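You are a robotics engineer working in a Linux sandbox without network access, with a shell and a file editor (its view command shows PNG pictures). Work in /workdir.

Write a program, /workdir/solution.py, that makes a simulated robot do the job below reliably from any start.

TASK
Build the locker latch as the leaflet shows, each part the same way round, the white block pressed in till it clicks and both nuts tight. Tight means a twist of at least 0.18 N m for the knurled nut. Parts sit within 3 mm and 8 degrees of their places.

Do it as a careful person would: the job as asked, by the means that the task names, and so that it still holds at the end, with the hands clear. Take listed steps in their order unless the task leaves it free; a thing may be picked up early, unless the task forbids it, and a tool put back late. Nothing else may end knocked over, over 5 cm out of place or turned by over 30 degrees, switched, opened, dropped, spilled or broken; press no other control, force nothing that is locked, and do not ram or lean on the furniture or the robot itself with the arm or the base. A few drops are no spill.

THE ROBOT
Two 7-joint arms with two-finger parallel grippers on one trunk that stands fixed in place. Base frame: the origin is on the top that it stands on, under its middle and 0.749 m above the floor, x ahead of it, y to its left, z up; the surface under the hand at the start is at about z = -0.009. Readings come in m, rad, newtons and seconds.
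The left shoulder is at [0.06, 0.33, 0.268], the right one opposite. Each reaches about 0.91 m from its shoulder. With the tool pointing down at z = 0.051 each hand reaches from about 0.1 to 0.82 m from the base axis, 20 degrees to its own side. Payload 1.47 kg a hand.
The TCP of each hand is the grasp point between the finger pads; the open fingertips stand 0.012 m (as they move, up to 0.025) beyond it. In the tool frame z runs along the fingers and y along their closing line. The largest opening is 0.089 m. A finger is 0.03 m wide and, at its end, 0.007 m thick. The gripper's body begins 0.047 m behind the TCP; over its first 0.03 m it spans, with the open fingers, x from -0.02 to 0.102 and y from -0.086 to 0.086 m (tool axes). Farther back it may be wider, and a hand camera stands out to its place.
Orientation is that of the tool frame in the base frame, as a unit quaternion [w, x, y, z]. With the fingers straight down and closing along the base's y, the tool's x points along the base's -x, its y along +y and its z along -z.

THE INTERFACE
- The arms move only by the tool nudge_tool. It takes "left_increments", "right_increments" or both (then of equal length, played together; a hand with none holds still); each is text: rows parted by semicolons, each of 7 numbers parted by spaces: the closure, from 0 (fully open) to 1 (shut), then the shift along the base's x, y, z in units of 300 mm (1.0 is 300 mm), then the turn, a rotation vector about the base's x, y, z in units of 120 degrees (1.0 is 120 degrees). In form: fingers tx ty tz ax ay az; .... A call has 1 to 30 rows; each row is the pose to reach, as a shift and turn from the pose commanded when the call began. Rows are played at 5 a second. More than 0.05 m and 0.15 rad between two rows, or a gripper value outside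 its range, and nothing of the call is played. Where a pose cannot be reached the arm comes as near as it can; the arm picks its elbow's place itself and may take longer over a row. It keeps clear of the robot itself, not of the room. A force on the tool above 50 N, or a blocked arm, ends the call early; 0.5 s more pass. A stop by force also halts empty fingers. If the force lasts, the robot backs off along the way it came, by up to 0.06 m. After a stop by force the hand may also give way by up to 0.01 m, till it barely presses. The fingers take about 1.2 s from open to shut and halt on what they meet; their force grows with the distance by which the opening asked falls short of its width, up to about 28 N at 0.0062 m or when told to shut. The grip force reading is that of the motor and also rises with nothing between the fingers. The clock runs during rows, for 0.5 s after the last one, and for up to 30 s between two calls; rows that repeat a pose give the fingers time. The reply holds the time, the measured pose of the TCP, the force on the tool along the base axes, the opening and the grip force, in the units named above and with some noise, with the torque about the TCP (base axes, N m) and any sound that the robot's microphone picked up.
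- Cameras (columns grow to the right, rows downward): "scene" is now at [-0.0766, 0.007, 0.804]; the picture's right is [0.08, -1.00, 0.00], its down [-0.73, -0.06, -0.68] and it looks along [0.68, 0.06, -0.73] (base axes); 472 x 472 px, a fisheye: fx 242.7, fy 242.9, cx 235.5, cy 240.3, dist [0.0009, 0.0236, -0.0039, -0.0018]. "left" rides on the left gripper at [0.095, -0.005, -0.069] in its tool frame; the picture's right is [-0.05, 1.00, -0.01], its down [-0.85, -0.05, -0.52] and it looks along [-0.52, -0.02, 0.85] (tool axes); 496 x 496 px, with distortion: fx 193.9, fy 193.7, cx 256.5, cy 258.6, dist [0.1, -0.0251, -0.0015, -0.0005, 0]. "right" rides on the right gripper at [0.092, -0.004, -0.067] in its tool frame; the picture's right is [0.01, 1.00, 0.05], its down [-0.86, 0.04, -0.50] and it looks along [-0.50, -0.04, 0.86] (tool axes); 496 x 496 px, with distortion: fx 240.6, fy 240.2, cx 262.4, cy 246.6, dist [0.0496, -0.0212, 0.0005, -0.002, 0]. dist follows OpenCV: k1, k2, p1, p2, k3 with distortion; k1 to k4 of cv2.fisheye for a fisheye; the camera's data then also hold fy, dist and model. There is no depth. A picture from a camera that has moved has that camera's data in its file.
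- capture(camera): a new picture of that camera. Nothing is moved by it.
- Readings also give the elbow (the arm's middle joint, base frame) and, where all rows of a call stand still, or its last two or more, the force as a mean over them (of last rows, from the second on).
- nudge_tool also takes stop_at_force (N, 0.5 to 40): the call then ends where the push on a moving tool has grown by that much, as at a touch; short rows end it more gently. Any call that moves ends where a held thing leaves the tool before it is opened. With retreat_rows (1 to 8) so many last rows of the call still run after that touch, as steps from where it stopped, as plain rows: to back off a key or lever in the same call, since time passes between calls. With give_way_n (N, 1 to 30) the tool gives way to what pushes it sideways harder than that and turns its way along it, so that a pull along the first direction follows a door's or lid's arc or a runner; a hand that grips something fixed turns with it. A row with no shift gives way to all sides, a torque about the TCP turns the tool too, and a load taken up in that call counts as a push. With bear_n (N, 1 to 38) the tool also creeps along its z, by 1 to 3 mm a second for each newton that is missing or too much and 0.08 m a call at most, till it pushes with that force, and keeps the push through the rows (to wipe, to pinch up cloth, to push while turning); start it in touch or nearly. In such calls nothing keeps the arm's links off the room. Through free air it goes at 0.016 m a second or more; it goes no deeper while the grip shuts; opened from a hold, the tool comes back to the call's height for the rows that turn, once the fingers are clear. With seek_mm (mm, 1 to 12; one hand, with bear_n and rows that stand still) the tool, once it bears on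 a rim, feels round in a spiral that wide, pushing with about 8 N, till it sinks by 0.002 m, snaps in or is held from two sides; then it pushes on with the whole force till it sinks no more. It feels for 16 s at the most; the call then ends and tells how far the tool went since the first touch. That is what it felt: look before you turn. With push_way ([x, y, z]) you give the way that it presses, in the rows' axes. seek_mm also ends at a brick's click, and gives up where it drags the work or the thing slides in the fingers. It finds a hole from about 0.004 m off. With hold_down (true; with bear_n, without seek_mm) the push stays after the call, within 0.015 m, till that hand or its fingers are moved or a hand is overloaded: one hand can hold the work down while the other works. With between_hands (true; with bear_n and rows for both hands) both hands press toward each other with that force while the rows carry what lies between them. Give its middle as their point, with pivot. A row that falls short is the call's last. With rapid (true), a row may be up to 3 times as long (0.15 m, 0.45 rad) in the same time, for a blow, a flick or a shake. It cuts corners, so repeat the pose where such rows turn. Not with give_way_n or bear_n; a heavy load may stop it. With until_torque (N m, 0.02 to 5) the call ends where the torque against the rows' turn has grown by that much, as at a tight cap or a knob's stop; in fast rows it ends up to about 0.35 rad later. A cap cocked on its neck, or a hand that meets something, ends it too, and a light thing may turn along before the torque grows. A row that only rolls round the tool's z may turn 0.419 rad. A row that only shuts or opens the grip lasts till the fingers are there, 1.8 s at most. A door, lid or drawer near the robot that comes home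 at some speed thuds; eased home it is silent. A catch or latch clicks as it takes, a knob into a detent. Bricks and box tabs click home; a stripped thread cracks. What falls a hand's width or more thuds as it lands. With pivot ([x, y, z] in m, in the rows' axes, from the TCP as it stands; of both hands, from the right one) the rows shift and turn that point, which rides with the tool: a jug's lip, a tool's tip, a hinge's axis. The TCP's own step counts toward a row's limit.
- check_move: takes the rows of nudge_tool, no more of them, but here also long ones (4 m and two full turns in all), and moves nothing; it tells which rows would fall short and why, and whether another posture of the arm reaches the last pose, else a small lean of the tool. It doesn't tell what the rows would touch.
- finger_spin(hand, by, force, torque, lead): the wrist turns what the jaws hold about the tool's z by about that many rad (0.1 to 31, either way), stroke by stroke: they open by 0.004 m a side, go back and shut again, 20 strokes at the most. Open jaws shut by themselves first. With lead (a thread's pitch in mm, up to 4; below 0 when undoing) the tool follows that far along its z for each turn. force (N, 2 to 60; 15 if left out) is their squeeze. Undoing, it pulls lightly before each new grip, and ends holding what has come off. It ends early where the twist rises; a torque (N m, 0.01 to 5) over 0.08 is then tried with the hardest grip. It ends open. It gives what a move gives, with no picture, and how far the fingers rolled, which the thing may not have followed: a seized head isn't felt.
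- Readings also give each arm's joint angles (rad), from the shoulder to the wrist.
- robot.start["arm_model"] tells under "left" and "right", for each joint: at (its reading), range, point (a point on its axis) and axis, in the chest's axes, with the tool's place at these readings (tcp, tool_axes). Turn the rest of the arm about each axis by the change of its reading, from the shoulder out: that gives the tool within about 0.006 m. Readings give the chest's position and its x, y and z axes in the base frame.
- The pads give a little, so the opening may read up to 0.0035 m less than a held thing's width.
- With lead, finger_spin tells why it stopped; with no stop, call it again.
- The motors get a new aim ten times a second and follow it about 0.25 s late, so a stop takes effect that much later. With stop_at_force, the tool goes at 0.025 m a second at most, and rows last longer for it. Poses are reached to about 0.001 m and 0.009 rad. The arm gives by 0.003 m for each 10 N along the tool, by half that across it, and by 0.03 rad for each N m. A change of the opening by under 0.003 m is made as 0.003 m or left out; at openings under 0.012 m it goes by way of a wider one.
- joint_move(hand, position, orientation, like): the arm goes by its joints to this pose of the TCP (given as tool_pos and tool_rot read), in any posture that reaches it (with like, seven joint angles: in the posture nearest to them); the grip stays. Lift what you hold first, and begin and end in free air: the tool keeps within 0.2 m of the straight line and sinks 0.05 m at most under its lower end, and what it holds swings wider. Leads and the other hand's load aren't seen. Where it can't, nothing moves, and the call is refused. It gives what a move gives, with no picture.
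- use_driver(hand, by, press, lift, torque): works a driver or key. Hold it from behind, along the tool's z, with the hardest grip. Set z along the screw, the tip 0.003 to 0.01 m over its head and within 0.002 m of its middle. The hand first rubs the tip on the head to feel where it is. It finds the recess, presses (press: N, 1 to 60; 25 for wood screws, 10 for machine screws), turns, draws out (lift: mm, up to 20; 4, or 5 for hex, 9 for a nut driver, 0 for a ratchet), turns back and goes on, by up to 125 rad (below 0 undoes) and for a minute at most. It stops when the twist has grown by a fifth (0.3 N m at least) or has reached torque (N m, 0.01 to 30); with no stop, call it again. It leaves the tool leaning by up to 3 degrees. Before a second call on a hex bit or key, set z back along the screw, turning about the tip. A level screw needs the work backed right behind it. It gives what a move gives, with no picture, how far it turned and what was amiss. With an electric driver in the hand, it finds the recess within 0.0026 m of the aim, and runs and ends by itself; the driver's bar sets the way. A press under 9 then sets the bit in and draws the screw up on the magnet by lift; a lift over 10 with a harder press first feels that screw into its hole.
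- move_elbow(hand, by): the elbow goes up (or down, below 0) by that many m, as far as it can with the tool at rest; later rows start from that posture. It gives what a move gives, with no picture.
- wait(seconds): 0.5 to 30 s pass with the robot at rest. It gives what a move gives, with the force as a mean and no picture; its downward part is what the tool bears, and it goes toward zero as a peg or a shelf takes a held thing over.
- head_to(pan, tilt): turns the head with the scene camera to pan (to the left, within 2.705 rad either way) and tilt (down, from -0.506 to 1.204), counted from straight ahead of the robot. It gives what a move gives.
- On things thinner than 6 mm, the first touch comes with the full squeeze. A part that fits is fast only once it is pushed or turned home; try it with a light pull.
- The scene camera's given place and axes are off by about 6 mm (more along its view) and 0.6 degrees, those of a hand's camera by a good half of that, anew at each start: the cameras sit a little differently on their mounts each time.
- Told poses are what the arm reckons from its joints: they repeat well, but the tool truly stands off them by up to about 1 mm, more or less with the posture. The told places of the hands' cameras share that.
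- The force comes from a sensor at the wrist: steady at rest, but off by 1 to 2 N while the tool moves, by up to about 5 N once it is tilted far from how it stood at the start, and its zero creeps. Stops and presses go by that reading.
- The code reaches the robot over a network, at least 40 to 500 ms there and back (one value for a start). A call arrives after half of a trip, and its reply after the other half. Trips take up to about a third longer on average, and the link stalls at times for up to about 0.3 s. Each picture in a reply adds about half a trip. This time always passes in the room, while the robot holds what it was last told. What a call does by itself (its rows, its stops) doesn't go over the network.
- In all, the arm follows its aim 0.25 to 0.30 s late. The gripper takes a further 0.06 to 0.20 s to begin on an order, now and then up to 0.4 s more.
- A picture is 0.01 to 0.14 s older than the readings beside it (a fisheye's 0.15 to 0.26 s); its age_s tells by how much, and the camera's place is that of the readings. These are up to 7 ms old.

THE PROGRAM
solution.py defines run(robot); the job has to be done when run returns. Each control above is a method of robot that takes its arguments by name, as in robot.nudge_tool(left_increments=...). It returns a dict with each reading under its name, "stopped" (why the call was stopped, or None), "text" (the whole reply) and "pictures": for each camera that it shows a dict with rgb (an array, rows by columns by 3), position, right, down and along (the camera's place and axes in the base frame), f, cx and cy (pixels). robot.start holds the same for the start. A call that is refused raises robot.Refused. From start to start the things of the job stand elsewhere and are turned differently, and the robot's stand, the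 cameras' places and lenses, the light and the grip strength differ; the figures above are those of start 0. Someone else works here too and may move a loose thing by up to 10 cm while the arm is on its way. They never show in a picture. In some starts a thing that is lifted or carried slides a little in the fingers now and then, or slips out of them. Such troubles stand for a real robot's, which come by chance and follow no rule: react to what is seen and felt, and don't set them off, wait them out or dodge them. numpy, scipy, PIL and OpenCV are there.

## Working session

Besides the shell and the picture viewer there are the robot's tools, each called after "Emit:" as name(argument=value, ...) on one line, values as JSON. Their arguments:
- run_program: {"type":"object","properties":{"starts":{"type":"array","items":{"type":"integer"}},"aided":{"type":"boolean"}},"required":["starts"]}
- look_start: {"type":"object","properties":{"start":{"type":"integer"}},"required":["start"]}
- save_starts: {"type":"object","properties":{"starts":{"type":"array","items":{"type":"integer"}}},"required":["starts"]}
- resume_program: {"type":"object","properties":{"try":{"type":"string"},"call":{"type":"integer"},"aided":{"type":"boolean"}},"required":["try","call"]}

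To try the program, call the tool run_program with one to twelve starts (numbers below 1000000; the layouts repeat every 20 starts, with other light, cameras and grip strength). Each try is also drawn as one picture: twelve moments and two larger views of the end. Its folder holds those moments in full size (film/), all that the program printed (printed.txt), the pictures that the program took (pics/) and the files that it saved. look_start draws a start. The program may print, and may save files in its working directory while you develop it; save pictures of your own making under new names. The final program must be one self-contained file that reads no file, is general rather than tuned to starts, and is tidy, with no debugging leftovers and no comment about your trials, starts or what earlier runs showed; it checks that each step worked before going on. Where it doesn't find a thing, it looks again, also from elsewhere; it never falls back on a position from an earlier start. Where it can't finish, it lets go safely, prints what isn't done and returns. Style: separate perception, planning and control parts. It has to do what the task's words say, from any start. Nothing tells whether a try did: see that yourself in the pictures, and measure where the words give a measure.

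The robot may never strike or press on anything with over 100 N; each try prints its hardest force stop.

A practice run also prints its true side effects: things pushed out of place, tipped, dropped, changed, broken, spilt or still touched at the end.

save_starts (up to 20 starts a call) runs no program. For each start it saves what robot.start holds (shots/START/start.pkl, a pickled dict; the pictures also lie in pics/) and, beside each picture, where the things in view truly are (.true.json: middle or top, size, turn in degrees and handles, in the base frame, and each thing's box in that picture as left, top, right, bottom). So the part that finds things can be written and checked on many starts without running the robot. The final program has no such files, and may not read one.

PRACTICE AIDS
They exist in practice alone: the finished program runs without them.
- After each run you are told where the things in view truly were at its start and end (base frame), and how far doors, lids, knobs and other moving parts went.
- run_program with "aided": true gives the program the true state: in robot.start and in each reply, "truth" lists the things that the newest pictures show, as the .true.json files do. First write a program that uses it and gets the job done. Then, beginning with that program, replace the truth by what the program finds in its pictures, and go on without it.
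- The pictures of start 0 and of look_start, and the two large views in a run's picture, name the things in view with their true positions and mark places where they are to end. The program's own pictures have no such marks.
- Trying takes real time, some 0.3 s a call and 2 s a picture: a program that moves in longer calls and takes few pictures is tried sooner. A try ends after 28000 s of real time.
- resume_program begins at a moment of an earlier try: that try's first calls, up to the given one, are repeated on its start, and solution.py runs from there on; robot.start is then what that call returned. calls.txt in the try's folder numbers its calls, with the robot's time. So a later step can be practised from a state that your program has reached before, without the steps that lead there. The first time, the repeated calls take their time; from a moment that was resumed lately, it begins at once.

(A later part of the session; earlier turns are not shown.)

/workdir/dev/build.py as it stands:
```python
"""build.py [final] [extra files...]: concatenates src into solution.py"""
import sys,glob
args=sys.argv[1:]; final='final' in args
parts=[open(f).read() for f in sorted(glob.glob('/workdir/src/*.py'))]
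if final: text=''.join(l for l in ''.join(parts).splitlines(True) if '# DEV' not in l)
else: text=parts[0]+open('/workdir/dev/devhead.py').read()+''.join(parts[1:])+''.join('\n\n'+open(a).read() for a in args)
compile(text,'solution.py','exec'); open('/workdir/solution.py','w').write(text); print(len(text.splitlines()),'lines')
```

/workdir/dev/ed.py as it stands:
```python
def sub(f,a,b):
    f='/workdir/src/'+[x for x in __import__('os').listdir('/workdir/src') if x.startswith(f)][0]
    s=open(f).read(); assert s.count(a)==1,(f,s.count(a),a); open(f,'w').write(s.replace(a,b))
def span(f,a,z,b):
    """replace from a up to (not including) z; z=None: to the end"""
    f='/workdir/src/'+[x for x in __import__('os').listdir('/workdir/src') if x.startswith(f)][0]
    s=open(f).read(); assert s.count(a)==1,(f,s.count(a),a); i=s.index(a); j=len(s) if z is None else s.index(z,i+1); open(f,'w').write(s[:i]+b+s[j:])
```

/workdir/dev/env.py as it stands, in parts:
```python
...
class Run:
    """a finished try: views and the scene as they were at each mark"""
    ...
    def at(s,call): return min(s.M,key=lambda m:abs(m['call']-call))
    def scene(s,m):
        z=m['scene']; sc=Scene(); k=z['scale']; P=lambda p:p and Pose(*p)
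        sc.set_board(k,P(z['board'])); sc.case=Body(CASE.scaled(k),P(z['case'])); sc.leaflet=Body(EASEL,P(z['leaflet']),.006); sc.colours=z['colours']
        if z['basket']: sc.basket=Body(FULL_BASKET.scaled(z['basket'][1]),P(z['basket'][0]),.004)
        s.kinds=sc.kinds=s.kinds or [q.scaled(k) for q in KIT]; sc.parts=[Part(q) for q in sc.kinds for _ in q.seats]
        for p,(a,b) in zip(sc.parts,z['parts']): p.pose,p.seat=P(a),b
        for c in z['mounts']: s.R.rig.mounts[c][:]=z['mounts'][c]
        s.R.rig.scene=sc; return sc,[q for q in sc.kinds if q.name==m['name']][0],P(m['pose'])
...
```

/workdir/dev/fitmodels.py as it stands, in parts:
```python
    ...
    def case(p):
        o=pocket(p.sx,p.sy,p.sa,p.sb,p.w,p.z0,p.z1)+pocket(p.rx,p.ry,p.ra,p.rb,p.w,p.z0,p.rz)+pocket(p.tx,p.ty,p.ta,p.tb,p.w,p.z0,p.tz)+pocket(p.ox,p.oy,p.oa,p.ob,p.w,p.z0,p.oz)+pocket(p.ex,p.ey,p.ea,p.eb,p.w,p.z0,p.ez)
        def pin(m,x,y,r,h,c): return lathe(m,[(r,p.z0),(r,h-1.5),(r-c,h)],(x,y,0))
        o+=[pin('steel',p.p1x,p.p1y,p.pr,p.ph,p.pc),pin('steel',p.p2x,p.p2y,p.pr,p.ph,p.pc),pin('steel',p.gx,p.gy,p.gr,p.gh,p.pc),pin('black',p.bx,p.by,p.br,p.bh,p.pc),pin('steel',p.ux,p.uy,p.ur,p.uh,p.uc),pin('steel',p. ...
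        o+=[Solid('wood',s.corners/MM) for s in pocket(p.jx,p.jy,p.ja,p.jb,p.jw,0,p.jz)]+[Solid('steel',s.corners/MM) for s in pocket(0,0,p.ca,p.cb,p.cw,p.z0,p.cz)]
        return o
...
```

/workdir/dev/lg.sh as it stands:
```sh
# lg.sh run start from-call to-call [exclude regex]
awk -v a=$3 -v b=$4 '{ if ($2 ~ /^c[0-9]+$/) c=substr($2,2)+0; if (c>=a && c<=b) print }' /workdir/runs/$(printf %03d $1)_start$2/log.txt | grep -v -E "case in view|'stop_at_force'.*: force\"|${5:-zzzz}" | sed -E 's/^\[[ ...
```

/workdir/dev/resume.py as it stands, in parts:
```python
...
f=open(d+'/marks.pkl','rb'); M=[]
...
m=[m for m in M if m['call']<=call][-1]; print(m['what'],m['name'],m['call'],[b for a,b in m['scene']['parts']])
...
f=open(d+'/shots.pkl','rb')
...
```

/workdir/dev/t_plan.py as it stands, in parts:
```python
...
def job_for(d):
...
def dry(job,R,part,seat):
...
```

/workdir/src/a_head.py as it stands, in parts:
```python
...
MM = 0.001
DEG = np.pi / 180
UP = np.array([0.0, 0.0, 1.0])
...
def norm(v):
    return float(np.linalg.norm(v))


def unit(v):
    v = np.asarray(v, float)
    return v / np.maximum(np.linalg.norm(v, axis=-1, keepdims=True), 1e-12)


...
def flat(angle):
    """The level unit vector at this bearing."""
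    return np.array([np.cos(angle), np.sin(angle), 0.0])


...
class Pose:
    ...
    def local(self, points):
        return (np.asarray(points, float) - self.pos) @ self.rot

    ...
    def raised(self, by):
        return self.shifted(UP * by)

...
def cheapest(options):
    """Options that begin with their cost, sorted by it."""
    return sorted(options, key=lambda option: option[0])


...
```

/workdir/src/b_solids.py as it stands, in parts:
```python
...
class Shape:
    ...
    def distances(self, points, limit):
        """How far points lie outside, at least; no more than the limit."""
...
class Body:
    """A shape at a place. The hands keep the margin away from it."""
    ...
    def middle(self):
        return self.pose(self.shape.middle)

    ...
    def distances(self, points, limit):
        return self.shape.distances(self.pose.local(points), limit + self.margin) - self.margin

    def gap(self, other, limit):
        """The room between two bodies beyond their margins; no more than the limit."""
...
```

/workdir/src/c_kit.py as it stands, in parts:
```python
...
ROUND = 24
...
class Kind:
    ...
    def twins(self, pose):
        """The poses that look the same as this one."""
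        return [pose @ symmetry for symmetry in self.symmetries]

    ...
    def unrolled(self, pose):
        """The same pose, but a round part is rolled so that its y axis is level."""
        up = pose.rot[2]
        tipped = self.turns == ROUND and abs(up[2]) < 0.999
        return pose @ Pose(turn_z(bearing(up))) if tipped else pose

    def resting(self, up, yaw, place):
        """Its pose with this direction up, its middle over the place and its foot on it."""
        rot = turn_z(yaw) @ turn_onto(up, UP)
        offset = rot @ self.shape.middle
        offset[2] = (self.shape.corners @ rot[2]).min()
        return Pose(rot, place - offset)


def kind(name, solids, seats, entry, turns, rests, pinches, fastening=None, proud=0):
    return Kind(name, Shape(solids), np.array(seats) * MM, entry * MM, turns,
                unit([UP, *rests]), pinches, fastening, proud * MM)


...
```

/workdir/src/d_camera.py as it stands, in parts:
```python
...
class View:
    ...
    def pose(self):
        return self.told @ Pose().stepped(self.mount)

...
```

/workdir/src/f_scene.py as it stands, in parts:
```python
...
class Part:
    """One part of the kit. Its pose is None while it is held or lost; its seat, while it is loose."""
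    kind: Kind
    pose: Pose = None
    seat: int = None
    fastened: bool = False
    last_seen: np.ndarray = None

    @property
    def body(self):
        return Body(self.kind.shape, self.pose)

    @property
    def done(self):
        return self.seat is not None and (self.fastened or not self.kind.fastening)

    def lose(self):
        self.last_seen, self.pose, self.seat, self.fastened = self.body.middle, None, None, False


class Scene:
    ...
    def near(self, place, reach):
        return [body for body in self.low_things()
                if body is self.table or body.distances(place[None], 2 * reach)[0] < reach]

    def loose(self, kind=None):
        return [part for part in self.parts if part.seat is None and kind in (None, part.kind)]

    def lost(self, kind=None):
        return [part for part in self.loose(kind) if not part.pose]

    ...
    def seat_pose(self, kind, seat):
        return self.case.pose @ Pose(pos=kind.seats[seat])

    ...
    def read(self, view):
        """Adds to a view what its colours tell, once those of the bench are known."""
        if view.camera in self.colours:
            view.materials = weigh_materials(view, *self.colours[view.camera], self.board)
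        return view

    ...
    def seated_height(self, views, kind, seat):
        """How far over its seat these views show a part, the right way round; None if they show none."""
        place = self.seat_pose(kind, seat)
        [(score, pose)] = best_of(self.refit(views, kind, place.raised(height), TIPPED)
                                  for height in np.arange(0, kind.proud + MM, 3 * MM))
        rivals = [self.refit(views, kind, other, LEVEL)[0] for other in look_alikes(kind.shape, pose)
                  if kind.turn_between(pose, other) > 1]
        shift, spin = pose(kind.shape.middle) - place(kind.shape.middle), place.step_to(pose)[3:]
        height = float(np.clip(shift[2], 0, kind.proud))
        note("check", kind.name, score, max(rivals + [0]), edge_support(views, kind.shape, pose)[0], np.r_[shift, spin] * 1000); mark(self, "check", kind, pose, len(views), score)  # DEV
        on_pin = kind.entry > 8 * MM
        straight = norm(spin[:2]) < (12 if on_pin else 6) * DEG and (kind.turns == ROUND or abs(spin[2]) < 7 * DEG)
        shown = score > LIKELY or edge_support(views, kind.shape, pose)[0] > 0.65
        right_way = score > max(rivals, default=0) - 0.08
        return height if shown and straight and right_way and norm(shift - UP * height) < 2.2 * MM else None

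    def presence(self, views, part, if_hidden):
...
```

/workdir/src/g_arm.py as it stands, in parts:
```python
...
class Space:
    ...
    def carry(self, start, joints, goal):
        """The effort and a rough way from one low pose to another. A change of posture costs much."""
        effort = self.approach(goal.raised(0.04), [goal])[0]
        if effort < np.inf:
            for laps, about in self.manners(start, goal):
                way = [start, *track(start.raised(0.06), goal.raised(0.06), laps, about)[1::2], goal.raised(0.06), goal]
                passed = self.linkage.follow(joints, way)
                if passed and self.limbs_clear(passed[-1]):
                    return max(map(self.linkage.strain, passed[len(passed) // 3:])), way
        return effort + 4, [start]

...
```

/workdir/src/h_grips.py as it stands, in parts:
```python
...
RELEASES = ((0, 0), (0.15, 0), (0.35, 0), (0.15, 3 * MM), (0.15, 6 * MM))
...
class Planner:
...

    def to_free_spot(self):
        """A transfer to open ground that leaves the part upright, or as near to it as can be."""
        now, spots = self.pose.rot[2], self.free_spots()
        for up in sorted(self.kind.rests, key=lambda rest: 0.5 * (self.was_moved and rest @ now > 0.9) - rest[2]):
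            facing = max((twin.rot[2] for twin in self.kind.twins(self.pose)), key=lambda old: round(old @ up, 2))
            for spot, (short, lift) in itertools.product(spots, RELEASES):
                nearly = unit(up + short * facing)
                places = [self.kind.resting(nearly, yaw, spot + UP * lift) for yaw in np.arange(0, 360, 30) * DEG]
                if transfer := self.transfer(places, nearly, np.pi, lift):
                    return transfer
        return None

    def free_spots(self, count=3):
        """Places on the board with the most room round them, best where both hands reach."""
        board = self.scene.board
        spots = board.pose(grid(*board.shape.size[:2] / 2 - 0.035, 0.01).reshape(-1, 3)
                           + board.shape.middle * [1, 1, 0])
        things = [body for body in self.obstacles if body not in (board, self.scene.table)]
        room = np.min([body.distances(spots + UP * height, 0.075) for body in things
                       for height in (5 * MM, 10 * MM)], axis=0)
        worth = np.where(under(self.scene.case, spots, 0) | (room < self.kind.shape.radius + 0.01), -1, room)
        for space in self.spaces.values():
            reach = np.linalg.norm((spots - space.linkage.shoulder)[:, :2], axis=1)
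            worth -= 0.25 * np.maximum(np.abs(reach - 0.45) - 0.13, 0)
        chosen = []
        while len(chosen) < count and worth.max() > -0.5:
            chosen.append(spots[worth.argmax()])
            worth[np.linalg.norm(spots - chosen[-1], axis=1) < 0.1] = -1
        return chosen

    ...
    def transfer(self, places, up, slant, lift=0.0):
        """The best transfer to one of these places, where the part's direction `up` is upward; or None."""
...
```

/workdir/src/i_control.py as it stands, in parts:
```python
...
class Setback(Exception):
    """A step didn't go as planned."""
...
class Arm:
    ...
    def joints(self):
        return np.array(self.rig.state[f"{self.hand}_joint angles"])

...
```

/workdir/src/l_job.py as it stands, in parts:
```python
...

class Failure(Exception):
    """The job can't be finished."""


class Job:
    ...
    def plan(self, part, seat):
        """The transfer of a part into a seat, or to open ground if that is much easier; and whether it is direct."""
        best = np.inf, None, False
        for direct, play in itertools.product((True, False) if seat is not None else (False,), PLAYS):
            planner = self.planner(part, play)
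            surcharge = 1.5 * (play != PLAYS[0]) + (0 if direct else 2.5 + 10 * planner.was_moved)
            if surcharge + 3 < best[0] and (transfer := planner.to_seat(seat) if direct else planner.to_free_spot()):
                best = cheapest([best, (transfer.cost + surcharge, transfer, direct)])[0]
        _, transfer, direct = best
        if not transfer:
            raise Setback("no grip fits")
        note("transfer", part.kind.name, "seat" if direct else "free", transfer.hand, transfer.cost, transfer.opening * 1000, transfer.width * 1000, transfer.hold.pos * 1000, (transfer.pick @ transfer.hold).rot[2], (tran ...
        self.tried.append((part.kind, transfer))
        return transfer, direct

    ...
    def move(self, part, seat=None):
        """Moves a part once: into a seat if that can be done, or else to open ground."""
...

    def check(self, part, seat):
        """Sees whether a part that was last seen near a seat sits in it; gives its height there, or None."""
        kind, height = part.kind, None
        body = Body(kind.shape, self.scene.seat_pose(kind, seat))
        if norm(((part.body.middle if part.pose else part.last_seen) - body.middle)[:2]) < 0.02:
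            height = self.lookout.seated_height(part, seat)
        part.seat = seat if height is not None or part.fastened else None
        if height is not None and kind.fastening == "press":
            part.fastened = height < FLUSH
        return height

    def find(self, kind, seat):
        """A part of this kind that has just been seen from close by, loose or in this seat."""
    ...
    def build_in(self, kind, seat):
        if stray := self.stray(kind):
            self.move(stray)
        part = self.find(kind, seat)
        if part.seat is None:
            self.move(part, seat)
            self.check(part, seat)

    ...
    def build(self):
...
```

```bash
cd /workdir && export OMP_NUM_THREADS=1 OPENBLAS_NUM_THREADS=1; python3 - <<'E'
exec(open('/workdir/dev/ed.py').read())
span('h_','    def to_free_spot(self):','    def free_spots(','''    def to_free_spot(self):
        """A transfer to open ground that leaves the part upright, unless another way up is much easier."""
        spots, options, best = self.free_spots(), [], (np.inf, None)
        for up in self.kind.rests:
            now = max((twin.rot[2] for twin in self.kind.twins(self.pose)), key=lambda old: round(old @ up, 2))
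            options.append(((1 - up[2]) * (9 if self.was_moved and now @ up > 0.9 else 3), now, up))
        for surcharge, now, up in cheapest(options):
            if surcharge + 1.5 < best[0] and (transfer := self.turned_over(now, up, spots)):
                best = cheapest([best, (surcharge + transfer.cost, transfer)])[0]
        return best[1]

    def turned_over(self, now, up, spots):
        """A transfer to one of the spots that puts the part's direction `up` upward instead of `now`; or None."""
        for spot, (short, lift) in itertools.product(spots, RELEASES):
            nearly = unit(up + short * now)
            places = [self.kind.resting(nearly, yaw, spot + UP * lift) for yaw in np.arange(0, 360, 30) * DEG]
            if transfer := self.transfer(places, nearly, np.pi, lift):
                return transfer
        return None

''')
sub('g_','''        """The effort and a rough way from one low pose to another. A change of posture costs much."""''','''        """The effort and a rough way from one low pose to another.

        A change of posture costs much, and most from a wrist that is bent backward.
        """''')
sub('g_','return effort + 4, [start]','return effort + 4 + 6 * (joints[5] < 0), [start]')
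E
cat > dev/t_one.py <<'E'
"""t_one.py run:start call ...: plans the part inspected at that call, through to its seat"""
LIB=1
exec(open('/workdir/dev/t_plan.py').read())
for d,c in zip(sys.argv[1::2],sys.argv[2::2]):
    job,R=job_for(d); r=Run(d); sc,k,p=r.scene(r.at(int(c))); job.scene.__dict__.update(sc.__dict__); part=sc.lost(k)[0]; part.pose=p
    print(d,k.name,dry(job,R,part,sum(q.kind is k and q.seat is not None for q in sc.parts))[0],flush=True)
E
(python3 dev/t_one.py 24:408 192 24:417 199 23:327 403 > /tmp/a.txt 2>&1 & python3 dev/t_one.py 23:325 201 24:414 145 > /tmp/b.txt 2>&1; wait); cat /tmp/a.txt /tmp/b.txt
```

```text
24:408 terminal block  [FREE l c1.5 w21+11 -57/9/0>0/10/0 10s swings 1 11s] [FREE l c4.0 w21+11 180/-30/0>239/59/0 1s 1s] [seat r c1.3 w12+11 -30/0/0>-77/0/0 2s swings 1 3s]
24:417 terminal block  [FREE l c0.7 w21+11 -88/0/0>270/0/0 3s 3s] [FREE l c2.5 w21+11 270/54/0>270/-35/0 1s swings 1 1s] [seat r c1.3 w12+11 0/0/0>76/0/0 3s swings 1 3s]
23:327 brass bush  [seat l c6.8 w11+11 16/9/0>18/9/0 35s swings 1 35s]
23:325 terminal block  [FREE l c1.9 w18+11 20/-25/0>59/-25/0 6s 6s] [FREE r c3.4 w21+11 -30/54/0>119/-35/0 1s swings 1 2s] [seat l c1.2 w12+11 29/0/0>76/0/0 2s 3s]
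24:414 relay circuit  [FREE l c6.6 w15+11 62/45/13>0/65/0 7s swings 1 8s] [seat l c0.7 w15+11 0/0/0>-81/0/0 1s swings 1 1s]
```

```bash
cd /workdir && export OMP_NUM_THREADS=1 OPENBLAS_NUM_THREADS=1; cat > dev/t_case.py <<'E'
"""plans grips for parts that lie at random in the case (models only)"""
LIB=1
exec(open('/workdir/dev/t_plan.py').read())
job,R=job_for('24:409'); sc=job.scene; seed=int(sys.argv[1]); rng=np.random.default_rng(seed); N=int(sys.argv[2]); fails=[]
for q in sc.kinds:
    part=sc.loose(q)[0]; res=[]
    for n in range(N if not q.is_cover else 0):
        part.pose=None; things=sc.near(sc.case.pose.pos,0.15)
        for _ in range(300):
            xy=rng.uniform(-1,1,3)*[.1,.07,0]; up=q.rests[rng.integers(len(q.rests))]; p=q.unrolled(q.resting(up,rng.uniform(0,6.3),sc.case.pose(xy)+UP*.06))
            for _ in range(30):
                g=min(Body(q.shape,p).gap(b,0.02) for b in things)
                if g<0.2*MM: break
                p=p.raised(-g)
            b=Body(q.shape,p); w=p(q.shape.points); C=[w[t.distances(w,2*MM)<1.5*MM] for t in things]+[(lambda u:u[b.distances(u,2*MM)<1.5*MM])(t.pose(t.shape.points)) for t in things]; C=np.vstack(C)[:,:2]
            if all(((C-b.middle[:2])@flat(a)[:2]).max()>-1.5*MM for a in np.arange(0,6.3,.4)): break
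        part.pose=p; job.tried=[]; t=time.time()
        try: m,direct=job.plan(part,0); res.append('%s%.0f(%.0fs)'%('S' if direct else 'F',m.cost,time.time()-t))
        except Setback: res.append('NONE%s%s(%.0fs)'%(sc.case.pose.local(b.middle)*1000//1,up.round(),time.time()-t)); fails.append((q.name,p.rot,p.pos))
    print(q.name,*res,flush=True)
    for seat,part in enumerate(sc.loose(q)): part.pose,part.seat=sc.seat_pose(q,seat),seat
pickle.dump(fails,open(f'/tmp/fails{seed}.pkl','wb'))
E
nohup python3 dev/t_case.py 1 8 > /tmp/c1.txt 2>&1 &
cat dev/resume.py dev/_resume.py | head -60; python3 dev/resume.py 24:417 841
```

```text
"""resume.py run:start call [experiment.py]: solution.py that goes on from that call with the scene as it was"""
import sys,pickle,glob,base64,subprocess
d=glob.glob('/workdir/runs/%03d_start%s'%(int(sys.argv[1].split(':')[0]),sys.argv[1].split(':')[1]))[0]; call=int(sys.argv[2])
f=open(d+'/marks.pkl','rb'); M=[]
while True:
    try: M.append(pickle.load(f))
    except Exception: break
m=[m for m in M if m['call']<=call][-1]; print(m['what'],m['name'],m['call'],[b for a,b in m['scene']['parts']])
open('/workdir/dev/_resume.py','w').write('''
import base64 as _b
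_M = _pk.loads(_b.b64decode(%r)); _ST["calls"] = %d
def _restore(job):
    z, sc, rig = _M["scene"], job.scene, job.rig; k = z["scale"]; P = lambda p: p and Pose(*p)
    sc.set_board(k, P(z["board"])); sc.case = Body(CASE.scaled(k), P(z["case"])); sc.leaflet = Body(EASEL, P(z["leaflet"]), .006); sc.colours = z["colours"]
    if z["basket"]: sc.basket = Body(FULL_BASKET.scaled(z["basket"][1]), P(z["basket"][0]), .004)
    sc.kinds = [q.scaled(k) for q in KIT]; sc.parts = [Part(q) for q in sc.kinds for _ in q.seats]
    for p, (a, b) in zip(sc.parts, z["parts"]): p.pose, p.seat, p.fastened = P(a), b, b is not None
    for c in z["mounts"]: rig.mounts[c][:] = z["mounts"][c]
    for arm in rig.arms: arm.choose_rest(); arm.closure = max(1 - arm.opening / WIDEST, 0)
    arm = rig.arm = max(rig.arms, key=lambda a: norm(a.tool.pos - a.rest.pos))
    kind = [q for q in sc.kinds if q.name == _M["name"]][0]
    if _M["what"] == "check":
        part = [p for p in sc.loose(kind) if not p.pose][0]; part.seat = int(np.argmin([norm(sc.seat_pose(kind, s).pos - _M["pose"][1]) for s in range(len(kind.seats))])); part.pose = sc.seat_pose(kind, part.seat); part.fastened = True
    if _M["what"] == "load" and rig.state[arm.hand + "_grasp_force"] > 10:
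        arm.load = Body(kind.shape, Pose(*_TOOLS[arm.hand]).inv() @ P(_M["pose"])); arm.closure = 1; job.fitter.width = arm.opening
    return kind
def run(robot):
    job = Job(robot); kind = _restore(job); job.lookout.survey = lambda: None
    try: experiment(job, kind)
    except Exception: note(_tb.format_exc()); print("CRASH", _tb.format_exc()[-300:])
def experiment(job, kind): job.build()
'''%(base64.b64encode(pickle.dumps(m)).decode(),call))
f=open(d+'/shots.pkl','rb')
for i in range(m['shots'][-1]+1): p=pickle.load(f)
from scipy.spatial.transform import Rotation
T={h:(Rotation.from_quat(list(p['st'][h+'_tool_rot'][1:])+[p['st'][h+'_tool_rot'][0]]).as_matrix().tolist(),list(map(float,p['st'][h+'_tool_pos']))) for h in ('left','right')}
open('/workdir/dev/_resume.py','a').write('_TOOLS = %r\n'%T)
subprocess.run(['python3','/workdir/dev/build.py','/workdir/dev/_resume.py']+sys.argv[3:])

import base64 as _b
_M = _pk.loads(_b.b64decode('gASVBQ8AAAAAAAB9lCiMBHdoYXSUjARsb2FklIwEbmFtZZSMDXJlbGF5IGNpcmN1aXSUjARwb3NllIwWbnVtcHkuX2NvcmUubXVsdGlhcnJheZSMDF9yZWNvbnN0cnVjdJSTlIwFbnVtcHmUjAduZGFycmF5lJOUSwCFlEMBYpSHlFKUKEsBSwNLA4aUaAmMBWR0eXBllJOUjAJmOJSJiIeUUpQoSwOMATyUTk5OSv////9K/////0sAdJRiiUNIplSeXIqWyz8pr8SkWj/vP4b5i1tzzXS/9w+pRGA/77/s0R79KJfLP0uBP5kN2mw/stREdRWScj8EXasFRDRxP+SXRfLX/+8/lHSUYmgIaAtLAIWUaA2HlFKUKEsBSwOFlGgViUMYvgico8dl1z+QWaOSDCbCv7vLvO6ajp0/lHSUYoaUjAVzaG90c5RdlEtIYYwGdmFsdWVzlCmMBGNhbGyUTSIBjAVzY2VuZZR9lCiMBXNjYWxllGgGjAZzY2FsYXKUk5RoEowCZjiUiYiHlFKUKEsDaBZOTk5K/////0r/////SwB0lGJDCGUIsrsf2O4/lIaUUpSMBWJvYXJklGgIaAtLAIWUaA2HlFKUKEsBSwNLA4aUaBWJQ0gmAn0qqSLMP4YhwWKmN+8/AAAAAAAAAACFIcFipjfvvyYCfSqpIsw/AAAAAAAAAAAAAAAAAAAAAAAAAAAAAAAA/v//////7z+UdJRiaAhoC0sAhZRoDYeUUpQoSwFLA4WUaBWJQxjTDz5futPUP1jTIIl6LcG/trkBF6BAgz+UdJRihpSMBGNhc2WUaAhoC0sAhZRoDYeUUpQoSwFLA0sDhpRoFYlDSGtGlVXXD8w/4+pSZrU47z8AAAAAAAAAAOLqUma1OO+/a0aVVdcPzD8AAAAAAAAAAAAAAAAAAAAAAAAAAAAAAAD+///////vP5R0lGJoCGgLSwCFlGgNh5RSlChLAUsDhZRoFYlDGP6QqURJ19Q/pPUvY21Hwb+2uQEXoECDP5R0lGKGlIwHbGVhZmxldJRoCGgLSwCFlGgNh5RSlChLAUsDSwOGlGgViUNInpiadNZ+yT8LQoHN2VvvPwAAAAAAAAAAC0KBzdlb77+fmJp01n7JPwAAAAAAAAAAAAAAAAAAAAAAAAAAAAAAAAAAAAAAAPA/lHSUYmgIaAtLAIWUaA2HlFKUKEsBSwOFlGgViUMYP33BuK/f4D9CD17GuSm3vyACDqFKzX6/lHSUYoaUjAdjb2xvdXJzlH2UKGglXZQoaAhoC0sAhZRoDYeUUpQoSwFLA4WUaBKMAmY0lImIh5RSlChLA2gWTk5OSv////9K/////0sAdJRiiUMMAxyXQGfLS73UeDg8lHSUYmgIaAtLAIWUaA2HlFKUKEsBSwOFlGhkiUMM01ePQNqVgL7YFI88lHSUYmWMB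GxlZnSUXZQoaAhoC0sAhZRoDYeUUpQoSwFLA4WUaGSJQwwsLJRAq7q2PFCelD2UdJRiaAhoC0sAhZRoDYeUUpQoSwFLA4WUaGSJQwx2kY5ABcEpvuyNqT2UdJRiZYwFcmlnaHSUXZQoaAhoC0sAhZRoDYeUUpQoSwFLA4WUaGSJQwwUdZNAbKYBvh6w+r2UdJRiaAhoC0sAhZRoDYeUUpQoSwFLA4WUaGSJQwxAgo1AHjmlvlw5ur2UdJRiZXWMBmJhc2tldJRoCGgLSwCFlGgNh5RSlChLAUsDSwOGlGgViUNI2YxeNxNXzD/BcWqprzTvPwAAAAAAAAAAwXFqqa8077/ZjF43E1fMPwAAAAAAAAAAAAAAAAAAAAAAAAAAAAAAAP7//////+8/lHSUYmgIaAtLAIWUaA2HlFKUKEsBSwOFlGgViUMYcBoA8Aa/0z+7RlQOtjDYP+CgYmrx91Y/lHSUYoaUaCloLEMIXI/C9Shc7z+UhpRSlIaUjAVwYXJ0c5RdlChoCGgLSwCFlGgNh5RSlChLAUsDSwOGlGgViUNIa0aVVdcPzD/j6lJmtTjvPwAAAAAAAAAA4upSZrU4779rRpVV1w/MPwAAAAAAAAAAAAAAAAAAAAAAAAAAAAAAAP7//////+8/lHSUYmgIaAtLAIWUaA2HlFKUKEsBSwOFlGgViUMYKOEQlZe+1T8iW7bYMaG3vyFyNXgIJos/lHSUYoaUSwCGlE5OhpRoCGgLSwCFlGgNh5RSlChLAUsDSwOGlGgViUNIVTwH3iCa6r8RJesmpIskv2U5Dt4hyeG/J2Rk5yHJ4b8VbQ8pdVIbP81RNtwgmuo/qLPn5Ev5Er9xCX32///vP6Hp7yKexia/lHSUYmgIaAtLAIWUaA2HlFKUKEsBSwOFlGgViUMYZnP4c32R0j8mhy3jlwzav9TPA+6MBpA/lHSUYoaUToaUaAhoC0sAhZRoDYeUUpQoSwFLA0sDhpRoFYlDSH11PvlgXO+/7USMH3B0yT+YUTS1ujD7vuoS/iJwdMm/mKGb9mBc77/dgBKcP8MZP1PBFnuundi+JbQlJZWZGj+fEzr9///vP5R0lGJoCGgLSwCFlGgNh5RSlChLAUsDhZRoFYlDGMmF/AZxGcU/ynwTXM+Qxj/6b3R6WTaGP5R0lGKGlE6GlGgIaAtLAIWUaA2HlFKUKEsBSwNLA4aUaBWJQ0gCk8Ug6gPlP1mU71TQIei/qg4tv1aB0j7MmOs/0CHoP/Y8cg3qA+U/i+gnmQBfNb8OBzn4cdovP0/NQ8mPgSw/2RNz4///7z+UdJRiaAhoC0sAhZRoDYeUUpQoSwFLA4WUaBWJQxge21727OrWP7RCb096HM4/aJ67sGgrgz+UdJRihpROhpRoCGgLSwCFlGgNh5RSlChLAUsDSwOGlGgViUNIxsrw27b+7z9jPIh9FCSSPw95M4KSuiI/c6hWGhIkkr89CXLRtv7vP3q+dwHSJzC/7W4XrVtMI7/h6YQ0Z/kvP43mNOr//+8/lHSUYmgIaAtLAIWUaA2HlFKUKEsBSwOFlGgViUMYgOjRlLqayj9E2uxuj8e0P5me2GB7iIM/lHSUYoaUToaUaAhoC0sAhZRoDYeUUpQoSwFLA0sDhpRoFYlDSDfb8Wfa/+8/bKzDT32GeD+xCe6t8Z3yPrZLOMF9hni/BjahZdr/7z/NIBkG8cEYP80Ytr4PBvK+pzUeSvbIGL9rZoX9///vP5R0lGJoCGgLSwCFlGgNh5RSlChLAUsDhZRoFYlDGHtpeMqZAMM/099TMgPZoD/AYUScR2pbv5R0lGKGlE6GlGgIaAtLAIWUaA2HlFKUKEsBSwNLA4aUaBWJQ0jqjnF5RpTkP5GNzaVJgei/S/XuooiKID9onZWVSYHoP355Qn9GlOQ/C0Ah3kjLLD/43/B7A1gwv/7/wK34Zge/VyrF7v//7z+UdJRiaAhoC0sAhZRoDYeUUpQoSwFLA4WUaBWJQxhYEhZf38XIP8VWbDvfHLC//G95sNLkgz+UdJRihpROhpRoCGgLSwCFlGgNh5RSlChLAUsDSwOGlGgViUNIc42qnCYh7L/qL4Tx1YLev61YNpPLNSe/B6XuDNaC3j/+cNuXJiHsvxCqaVIwxiO/s3GKi5TzFb/YOTDZkHIsvwMWefH//+8/lHSUYmgIaAtLAIWUaA2HlFKUKEsBSwOFlGgViUMYC1dlsGgo2j9aYurKLHm2P8sMflwlHIc/lHSUYoaUToaUaAhoC0sAhZRoDYeUUpQoSwFLA0sDhpRoFYlDSH4Ri+Se/+8/WHSQBSS0gz9X2qfRS4srPy5RoXQhtIO/lgQ87p7/7z8C9Ug21xAYv3cxUzebqCu/dGq+I+CIFz9hH+Lx///vP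5R0lGJoCGgLSwCFlGgNh5RSlChLAUsDhZRoFYlDGAyJng5k4M0/rxrPAaWz0r+YFwJvI+FWv5R0lGKGlE6GlGgIaAtLAIWUaA2HlFKUKEsBSwNLA4aUaBWJQ0gMm0lyCP7vPzEglHQ2cJa/RFspGGC8Hr+r6FXTNnCWPwWuWHUI/u8/2lsdz3AZCD9W/oVz5HYeP9iqGzXKcAm/8Ry++///7z+UdJRiaAhoC0sAhZRoDYeUUpQoSwFLA4WUaBWJQxgD4V5+RUrWP7+mitiVr9m/1jeVcMmXhT+UdJRihpROhpRoCGgLSwCFlGgNh5RSlChLAUsDSwOGlGgViUNIvODml64W1L9P1GTm+mHuv8JZ8Rqkh1M/6R1pVvhh7j/5A88YoBbUv1VbgA2g6mM//ZvwEJiwX78iEXOTtgtfPyKt6U/4/+8/lHSUYmgIaAtLAIWUaA2HlFKUKEsBSwOFlGgViUMYh9Pu8gnz3D+RL/J1NxfUv3+fVblR1JE/lHSUYoaUToaUaAhoC0sAhZRoDYeUUpQoSwFLA0sDhpRoFYlDSLMA0yJO/e8/yL8kYVpDmr/HB1PxQYPsvvzzKVxaQ5o/XS7CIk797z/k6VEH/Br2vte9V30io+0+Zkbg1YS79T63wdT////vP5R0lGJoCGgLSwCFlGgNh5RSlChLAUsDhZRoFYlDGAlftB3Lp9g/W53FsHbs27/9dEt8nmGFP5R0lGKGlE6GlGgIaAtLAIWUaA2HlFKUKEsBSwNLA4aUaBWJQ0gnkg+lsP/vP4btYTrc0IE/Hr+P+KelCT9sBbhd3NCBv2bqlKWw/+8/h4yqGObc9T50vQpGEI0JvzXTHxbrTva+uq49////7z+UdJRiaAhoC0sAhZRoDYeUUpQoSwFLA4WUaBWJQxjGx4a32v7dP99+xUk/Sd6/SkTS3pergz+UdJRihpROhpRljAZtb3VudHOUfZQoaG5oCGgLSwCFlGgNh5RSlChLAUsGhZRoFYlDMEaQHPWodS+/cfTvD+2mWT+whdVksPNjP1i53t/nt3o/5ta6fhtRhT9jbOirZ+Z/P5R0lGJofGgIaAtLAIWUaA2HlFKUKEsBSwaFlGgViUMwenldtyf2ab8HPL0DOi1yvwogzG6B4nq/jczMhhZPZb8/u0N3c71mP703jXZb/1W/lHSUYmglaAhoC0sAhZRoDYeUUpQoSwFLBoWUaBWJQzAAAAAAAAAAAAAAAAAAAAAAAAAAAAAAAAAAAAAAAAAAAAAAAAAAAAAAAAAAAAAAAACUdJRidXV1Lg==')); _ST["calls"] = 290
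def _restore(job):
    z, sc, rig = _M["scene"], job.scene, job.rig; k = z["scale"]; P = lambda p: p and Pose(*p)
    sc.set_board(k, P(z["board"])); sc.case = Body(CASE.scaled(k), P(z["case"])); sc.leaflet = Body(EASEL, P(z["leaflet"]), .006); sc.colours = z["colours"]
    if z["basket"]: sc.basket = Body(FULL_BASKET.scaled(z["basket"][1]), P(z["basket"][0]), .004)
    sc.kinds = [q.scaled(k) for q in KIT]; sc.parts = [Part(q) for q in sc.kinds for _ in q.seats]
    for p, (a, b) in zip(sc.parts, z["parts"]): p.pose, p.seat, p.fastened = P(a), b, b is not None
    for c in z["mounts"]: rig.mounts[c][:] = z["mounts"][c]
    for arm in rig.arms: arm.choose_rest(); arm.closure = max(1 - arm.opening / WIDEST, 0)
    arm = rig.arm = max(rig.arms, key=lambda a: norm(a.tool.pos - a.rest.pos))
    kind = [q for q in sc.kinds if q.name == _M["name"]][0]
    if _M["what"] == "check":
        part = [p for p in sc.loose(kind) if not p.pose][0]; part.seat = int(np.argmin([norm(sc.seat_pose(kind, s).pos - _M["pose"][1]) for s in range(len(kind.seats))])); part.pose = sc.seat_pose(kind, part.seat); part.fastened = True
    if _M["what"] == "load" and rig.state[arm.hand + "_grasp_force"] > 10:
        arm.load = Body(kind.shape, Pose(*_TOOLS[arm.hand]).inv() @ P(_M["pose"])); arm.closure = 1; job.fitter.width = arm.opening
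    return kind
def run(robot):
    job = Job(robot); kind = _restore(job); job.lookout.survey = lambda: None
    try: experiment(job, kind)
    except Exception: note(_tb.format_exc()); print("CRASH", _tb.format_exc()[-300:])
2755 lines
check latch cover 841 [0, 0, 0, 0, 0, 1, 0, 0, 0, 0, 1, None, None, None]
```

```bash
cd /workdir && python3 dev/resume.py 24:417 826
```

```text
2755 lines
load latch cover 814 [0, 0, 0, 0, 0, 1, 0, 0, 0, 0, 1, None, None, None]
```

Emit:
resume_program(try="024_start417", call=826, aided=true)

```text
start 417: the program ran to its end; ended at 1754 s after 306 calls; force stops 0; side effects: none; picture: runs/025_start417/film.png
truly, at the start (base frame, m): brass bush middle [0.307, 0.298, 0.014], turned 25.0 degrees; brass bush middle [0.28, 0.41, 0.014], turned -126.0 degrees; latch claw middle [0.44, 0.321, 0.01], turned 76.0 degrees; latch pawl middle [0.444, 0.246, 0.01], turned 156.0 degrees; solenoid middle [0.505, 0.413, 0.014], turned -92.0 degrees; door sensor middle [0.367, 0.366, 0.012], turned 87.0 degrees; door ejector middle [0.261, 0.332, 0.012], turned 2.0 degrees; relay circuit middle [0.365, 0.44, 0.014], turned 125.0 degrees; spacer middle [0.408, -0.172, 0.016], turned 28.0 degrees; latch cover middle [0.335, -0.121, 0.023], turned 81.0 degrees; terminal block middle [0.159, -0.091, 0.011], turned -178.0 degrees; knurled nut middle [0.167, -0.045, 0.012], turned -79.0 degrees; knurled nut middle [0.227, -0.125, 0.012], turned 172.0 degrees; latch case middle [0.313, 0.122, 0.024], turned -104.0 degrees; red t-shirt middle [0.52, 0.595, 0.03], its own corners (two of the hem, then the upper outer ends) [[0.456, 0.617, -0.001], [0.514, 0.596, -0.001], [0.532, 0.499, -0.001], [0.479, 0.668, -0.002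]], the middle of its top edge [0.614, 0.548, -0.001], 19% lying open; latch kit board middle [0.346, 0.114, 0.003], turned -104.0 degrees
truly, at the end (base frame, m): brass bush middle [0.314, 0.123, 0.017], turned 42.0 degrees; brass bush middle [0.296, 0.16, 0.017], turned -178.0 degrees; latch claw middle [0.297, 0.165, 0.029], turned -106.0 degrees; latch pawl middle [0.308, 0.116, 0.019], turned -102.0 degrees; solenoid middle [0.304, 0.069, 0.018], turned -104.0 degrees; door sensor middle [0.344, 0.153, 0.016], turned -103.0 degrees; door ejector middle [0.269, 0.11, 0.016], turned -103.0 degrees; relay circuit middle [0.348, 0.098, 0.017], turned -103.0 degrees; spacer middle [0.254, 0.061, 0.019], turned 46.0 degrees; spacer middle [0.373, 0.181, 0.019], turned 96.0 degrees; latch cover middle [0.329, 0.044, 0.034], turned 75.0 degrees; terminal block middle [0.427, 0.002, 0.011], turned -179.0 degrees; knurled nut middle [0.168, -0.045, 0.012], turned -79.0 degrees; latch case middle [0.314, 0.121, 0.024], turned -103.0 degrees; latch kit board middle [0.346, 0.114, 0.003], turned -104.0 degrees; leaflet middle [0.608, 0.05, 0.126], turned -104.0 degrees
Trying the solenoid again: no grip fits.
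Trying the solenoid again: no grip fits.
Trying the solenoid again: no grip fits.
Trying the solenoid again: no grip fits.
Trying the solenoid again: no grip fits.
Trying the solenoid again: no grip fits.
Trying the solenoid again: no grip fits.
Trying the solenoid again: no grip fits.
Trying the solenoid again: no grip fits.
Trying the solenoid again: no grip fits.
CRASH ^^^^
  File "solution.py", line 2754, in experiment
    def experiment(job, kind): job.build()
                               ~~~~~~~~~^^
  File "solution.py", line 2711, in build
    raise Failure(f"the {steps[0][0].name} couldn't be built in")
<run_path>.Failure: the solenoid couldn't be built in
```

```bash
cd /workdir && cat /tmp/c1.txt; ls runs | tail -2; W=130 bash dev/lg.sh 25 417 0 9999 'swing|joint_move|finger_spin|case \[' | head -24
```

```text
door sensor F2(36s) S1(1s) S1(1s) S1(1s) F1(6s) F1(35s) F2(0s) F2(2s)
relay circuit S1(1s) F3(18s) S1(1s) F4(0s) S1(1s) S1(1s) F2(1s) F4(0s)
terminal block F3(3s) F2(1s) F3(3s) F4(1s) F3(2s) F4(1s) S1(2s) S1(3s)
door ejector F2(1s) F3(0s) F2(0s) F3(1s) F2(2s) S1(0s) S1(0s) S1(0s)
solenoid F1(2s) F1(0s) S1(1s) F1(1s) S1(1s) F2(0s) S1(0s) F1(1s)
brass bush F3(1s) NONE[ 41. -27.   9.][ 1.  0. -0.](124s) S3(8s) F4(1s) NONE[11. 10.  9.][ 1.  0. -0.](133s) S0(0s) F3(3s) S0(0s)
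latch pawl F1(5s) F4(1s) S1(0s) F4(3s) F1(1s) F4(1s) F1(11s) F4(0s)
latch claw F1(1s) S1(0s) S1(0s) F1(4s) F2(16s) S1(0s) F1(6s) F1(4s)
spacer F3(2s) F3(5s) S1(2s) F3(4s) F3(4s) F3(2s) S1(2s) S1(3s)
latch cover
knurled nut S0(0s) F3(5s) F3(6s) S0(0s) S0(0s) F2(4s) F3(4s) F4(1s)
024_start419
025_start417
c838 s3 presence brass bush 0.267
c847 s6 presence latch claw -0.7069
c856 s9 presence latch claw -0.7115
c856 s9 GONE latch claw
c862 s11 check latch claw -0.585 0 0.1925 [0.2 -0.07 15.48 -14.13 -39.68 48.03]
c871 s14 check latch claw -0.6092 0 0.1678 [-0.37 -0.09 15.13 -57.81 66.27 45.83]
c871 s14 presence solenoid 0.1052
c880 s17 presence solenoid -0.07068
c880 s17 GONE solenoid
c880 s17 presence brass bush 0.4805
c889 s20 latch cover [313.73 0.65 17.03] 1.183 0.9484
c889 s20 latch claw [438.04 322.42 17.03] 1.099 0.1142
c904 s23 inspect latch claw [440.3 321.11 9.48] 1.623 0.1507
c904 s23 transfer latch claw seat left 1.822 33.56 22.56 [-22.62 0. 26.06] [-0. 0. -1.] [0. 0. -1.]
c910 s24 hover 1.396 [0.03 0.17 -0.01 -0. -0. -1.21]
c912 s24 at grip [0.4 -0.29 -0.19 0.39 -2.48 4.08] [-0.3 -0.4 0.1]
c913 s24 closed 22.8 22.56 [-0.2 -0.3 0. ]
c914 s25 load [-0.12 -0.24 0.25 -2.03 -0.73 -5.83] 0.8171 382.3 22.8
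c919 s26 load [-0.41 0.28 -0.05 2.66 -2.83 -0.46] 0.7966 380.6 22.8
c922 s26 lower [-0.16 -0.17 12.75 2.77 0.79 -4.36] [0.1 0.4 0.3]
c923 s26 > nudge_tool {'bear_n': 10, 'seek_mm': 5, 'push_way': array([0, 0, -1])} {'stopped': 'stopped in row 2 (left hand): it sa
c923 s26 sought [-1.05 -1.3 11.78 -1.45 -10.13 -35.55] [0.3 0.6 0.7]
c932 s28 check latch claw 1.581 1.456 0.8922 [0.02 -0.74 12.15 -12.86 -14.26 -41.19]
c932 s28 presence relay circuit 0.1848
```

```bash
cd /workdir && python3 - <<'E'
exec(open('/workdir/dev/ed.py').read())
sub('f_','''        return height if shown and straight and right_way and norm(shift - UP * height) < 2.2 * MM else None
''','''        close = norm(shift - UP * height) < (2.9 if on_pin else 2.2) * MM
        return height if shown and straight and right_way and close else None
''')
sub('l_','''class Failure(Exception):''','''class NoGrip(Setback):
    """The fingers have no room round a part."""


class Failure(Exception):''')
sub('l_','raise Setback("no grip fits")','raise NoGrip("no grip fits")')
sub('l_','''    def check(self, part, seat):''','''    def move_or_uncover(self, part, seat=None):
        """Moves a part; or, if it is hemmed in, the nearest one that simply lifts away."""
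        try:
            self.move(part, seat)
        except NoGrip:
            gaps = [(other.body.gap(part.body, 0.03), other) for other in self.scene.parts
                    if other.pose and other is not part and other.lifts_away]
            if not gaps or cheapest(gaps)[0][0] > 0.025:
                raise
            self.move(cheapest(gaps)[0][1])

    def check(self, part, seat):''')
sub('l_','''            self.move(stray)
        part = self.find(kind, seat)
        if part.seat is None:
            self.move(part, seat)
''','''            self.move_or_uncover(stray)
        elif (part := self.find(kind, seat)).seat is None:
            self.move_or_uncover(part, seat)
''')
sub('f_','''    def lose(self):''','''    @property
    def lifts_away(self):
        return self.seat is None or not (self.fastened or self.kind.on_pin)

    def lose(self):''')
sub('f_','''        on_pin = kind.entry > 8 * MM
        straight = norm(spin[:2]) < (12 if on_pin else 6) * DEG and (kind.turns == ROUND or abs(spin[2]) < 7 * DEG)
''','''        lean, play = (12 * DEG, 2.9 * MM) if kind.on_pin else (6 * DEG, 2.2 * MM)
        straight = norm(spin[:2]) < lean and (kind.turns == ROUND or abs(spin[2]) < 7 * DEG)
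''')
sub('f_','''        close = norm(shift - UP * height) < (2.9 if on_pin else 2.2) * MM
        return height if shown and straight and right_way and close else None
''','''        return height if shown and straight and right_way and norm(shift - UP * height) < play else None
''')
sub('c_','''    @property
    def lies_inside(self):''','''    @property
    def on_pin(self):
        return self.entry > 8 * MM

    @property
    def lies_inside(self):''')
E
cat > dev/x_cover.py <<'E'
def experiment(job, kind):
    job.lookout.review = lambda *a, **k: None
    job.build(); print("built")
E
python3 dev/resume.py 24:417 826 dev/x_cover.py
grep -h ' inspect ' runs/02{0,1,2,3,4}_*/log.txt | sed -E 's/.*inspect (latch |door |brass |knurled )?([a-z]+).*\] +([-0-9.e]+) ([-0-9.e]+)/\2 \3 \4/' | awk '$2>0.6{print $1,$3}' | sort -k1,1 -k2,2g | awk '{n[$1]++; if(n[$1]<=12) a[$1]=a[$1]" "sprintf("%.2f",$2)} END{for(k in a) print k,n[k],a[k]}'
```

```text
2782 lines
load latch cover 814 [0, 0, 0, 0, 0, 1, 0, 0, 0, 0, 1, None, None, None]
spacer 68  0.16 0.32 0.38 0.41 0.43 0.44 0.47 0.47 0.47 0.53 0.54 0.55
pawl 24  0.29 0.32 0.34 0.35 0.36 0.38 0.39 0.40 0.40 0.40 0.41 0.41
terminal 88  0.00 0.02 0.04 0.07 0.07 0.07 0.09 0.09 0.10 0.10 0.11 0.11
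solenoid 26  0.12 0.12 0.14 0.14 0.15 0.15 0.19 0.19 0.20 0.21 0.21 0.21
relay 38  0.44 0.46 0.47 0.50 0.52 0.53 0.53 0.53 0.54 0.55 0.55 0.59
nut 46  0.35 0.48 0.51 0.56 0.57 0.61 0.62 0.62 0.66 0.66 0.66 0.67
ejector 66  0.00 0.00 0.01 0.01 0.02 0.03 0.04 0.05 0.05 0.05 0.05 0.05
bush 57  0.44 0.48 0.53 0.55 0.56 0.57 0.60 0.71 0.73 0.73 0.74 0.74
sensor 30  0.00 0.15 0.29 0.31 0.31 0.32 0.40 0.41 0.41 0.43 0.43 0.43
cover 27  0.62 0.74 0.75 0.79 0.79 0.80 0.83 0.87 0.88 0.89 0.90 0.90
claw 26  0.04 0.08 0.09 0.09 0.09 0.10 0.10 0.10 0.10 0.10 0.10 0.11
```

Emit:
resume_program(try="024_start417", call=826, aided=true)

```text
start 417: the program ran to its end; ended at 1833 s after 170 calls; force stops 0; side effects: none; picture: runs/026_start417/film.png
truly, at the start (base frame, m): brass bush middle [0.307, 0.298, 0.014], turned 25.0 degrees; brass bush middle [0.28, 0.41, 0.014], turned -126.0 degrees; latch claw middle [0.44, 0.321, 0.01], turned 76.0 degrees; latch pawl middle [0.444, 0.246, 0.01], turned 156.0 degrees; solenoid middle [0.505, 0.413, 0.014], turned -92.0 degrees; door sensor middle [0.367, 0.366, 0.012], turned 87.0 degrees; door ejector middle [0.261, 0.332, 0.012], turned 2.0 degrees; relay circuit middle [0.365, 0.44, 0.014], turned 125.0 degrees; spacer middle [0.408, -0.172, 0.016], turned 28.0 degrees; latch cover middle [0.335, -0.121, 0.023], turned 81.0 degrees; terminal block middle [0.159, -0.091, 0.011], turned -178.0 degrees; knurled nut middle [0.167, -0.045, 0.012], turned -79.0 degrees; knurled nut middle [0.227, -0.125, 0.012], turned 172.0 degrees; latch case middle [0.313, 0.122, 0.024], turned -104.0 degrees; red t-shirt middle [0.52, 0.595, 0.03], its own corners (two of the hem, then the upper outer ends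) [[0.456, 0.617, -0.001], [0.514, 0.596, -0.001], [0.532, 0.499, -0.001], [0.479, 0.668, -0.002]], the middle of its top edge [0.614, 0.548, -0.001], 19% lying open; latch kit board middle [0.346, 0.114, 0.003], turned -104.0 degrees
truly, at the end (base frame, m): brass bush middle [0.296, 0.161, 0.017], turned -176.0 degrees; latch claw middle [0.441, 0.321, 0.01], turned 76.0 degrees; latch pawl middle [0.308, 0.116, 0.019], turned -103.0 degrees; solenoid middle [0.303, 0.07, 0.018], turned -104.0 degrees; door sensor middle [0.344, 0.153, 0.016], turned -104.0 degrees; door ejector middle [0.269, 0.111, 0.016], turned -104.0 degrees; relay circuit middle [0.347, 0.098, 0.017], turned -104.0 degrees; spacer middle [0.374, 0.181, 0.019], turned 96.0 degrees; latch cover middle [0.314, 0.121, 0.041], turned 75.0 degrees; terminal block middle [0.427, 0.002, 0.011], turned -179.0 degrees; knurled nut middle [0.374, 0.181, 0.041], turned 159.0 degrees; knurled nut middle [0.254, 0.062, 0.041], turned -68.0 degrees; latch case middle [0.314, 0.122, 0.024], turned -104.0 degrees; latch kit board middle [0.346, 0.114, 0.003], turned -104.0 degrees; leaflet middle [0.608, 0.05, 0.126], turned -104.0 degrees
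built
```

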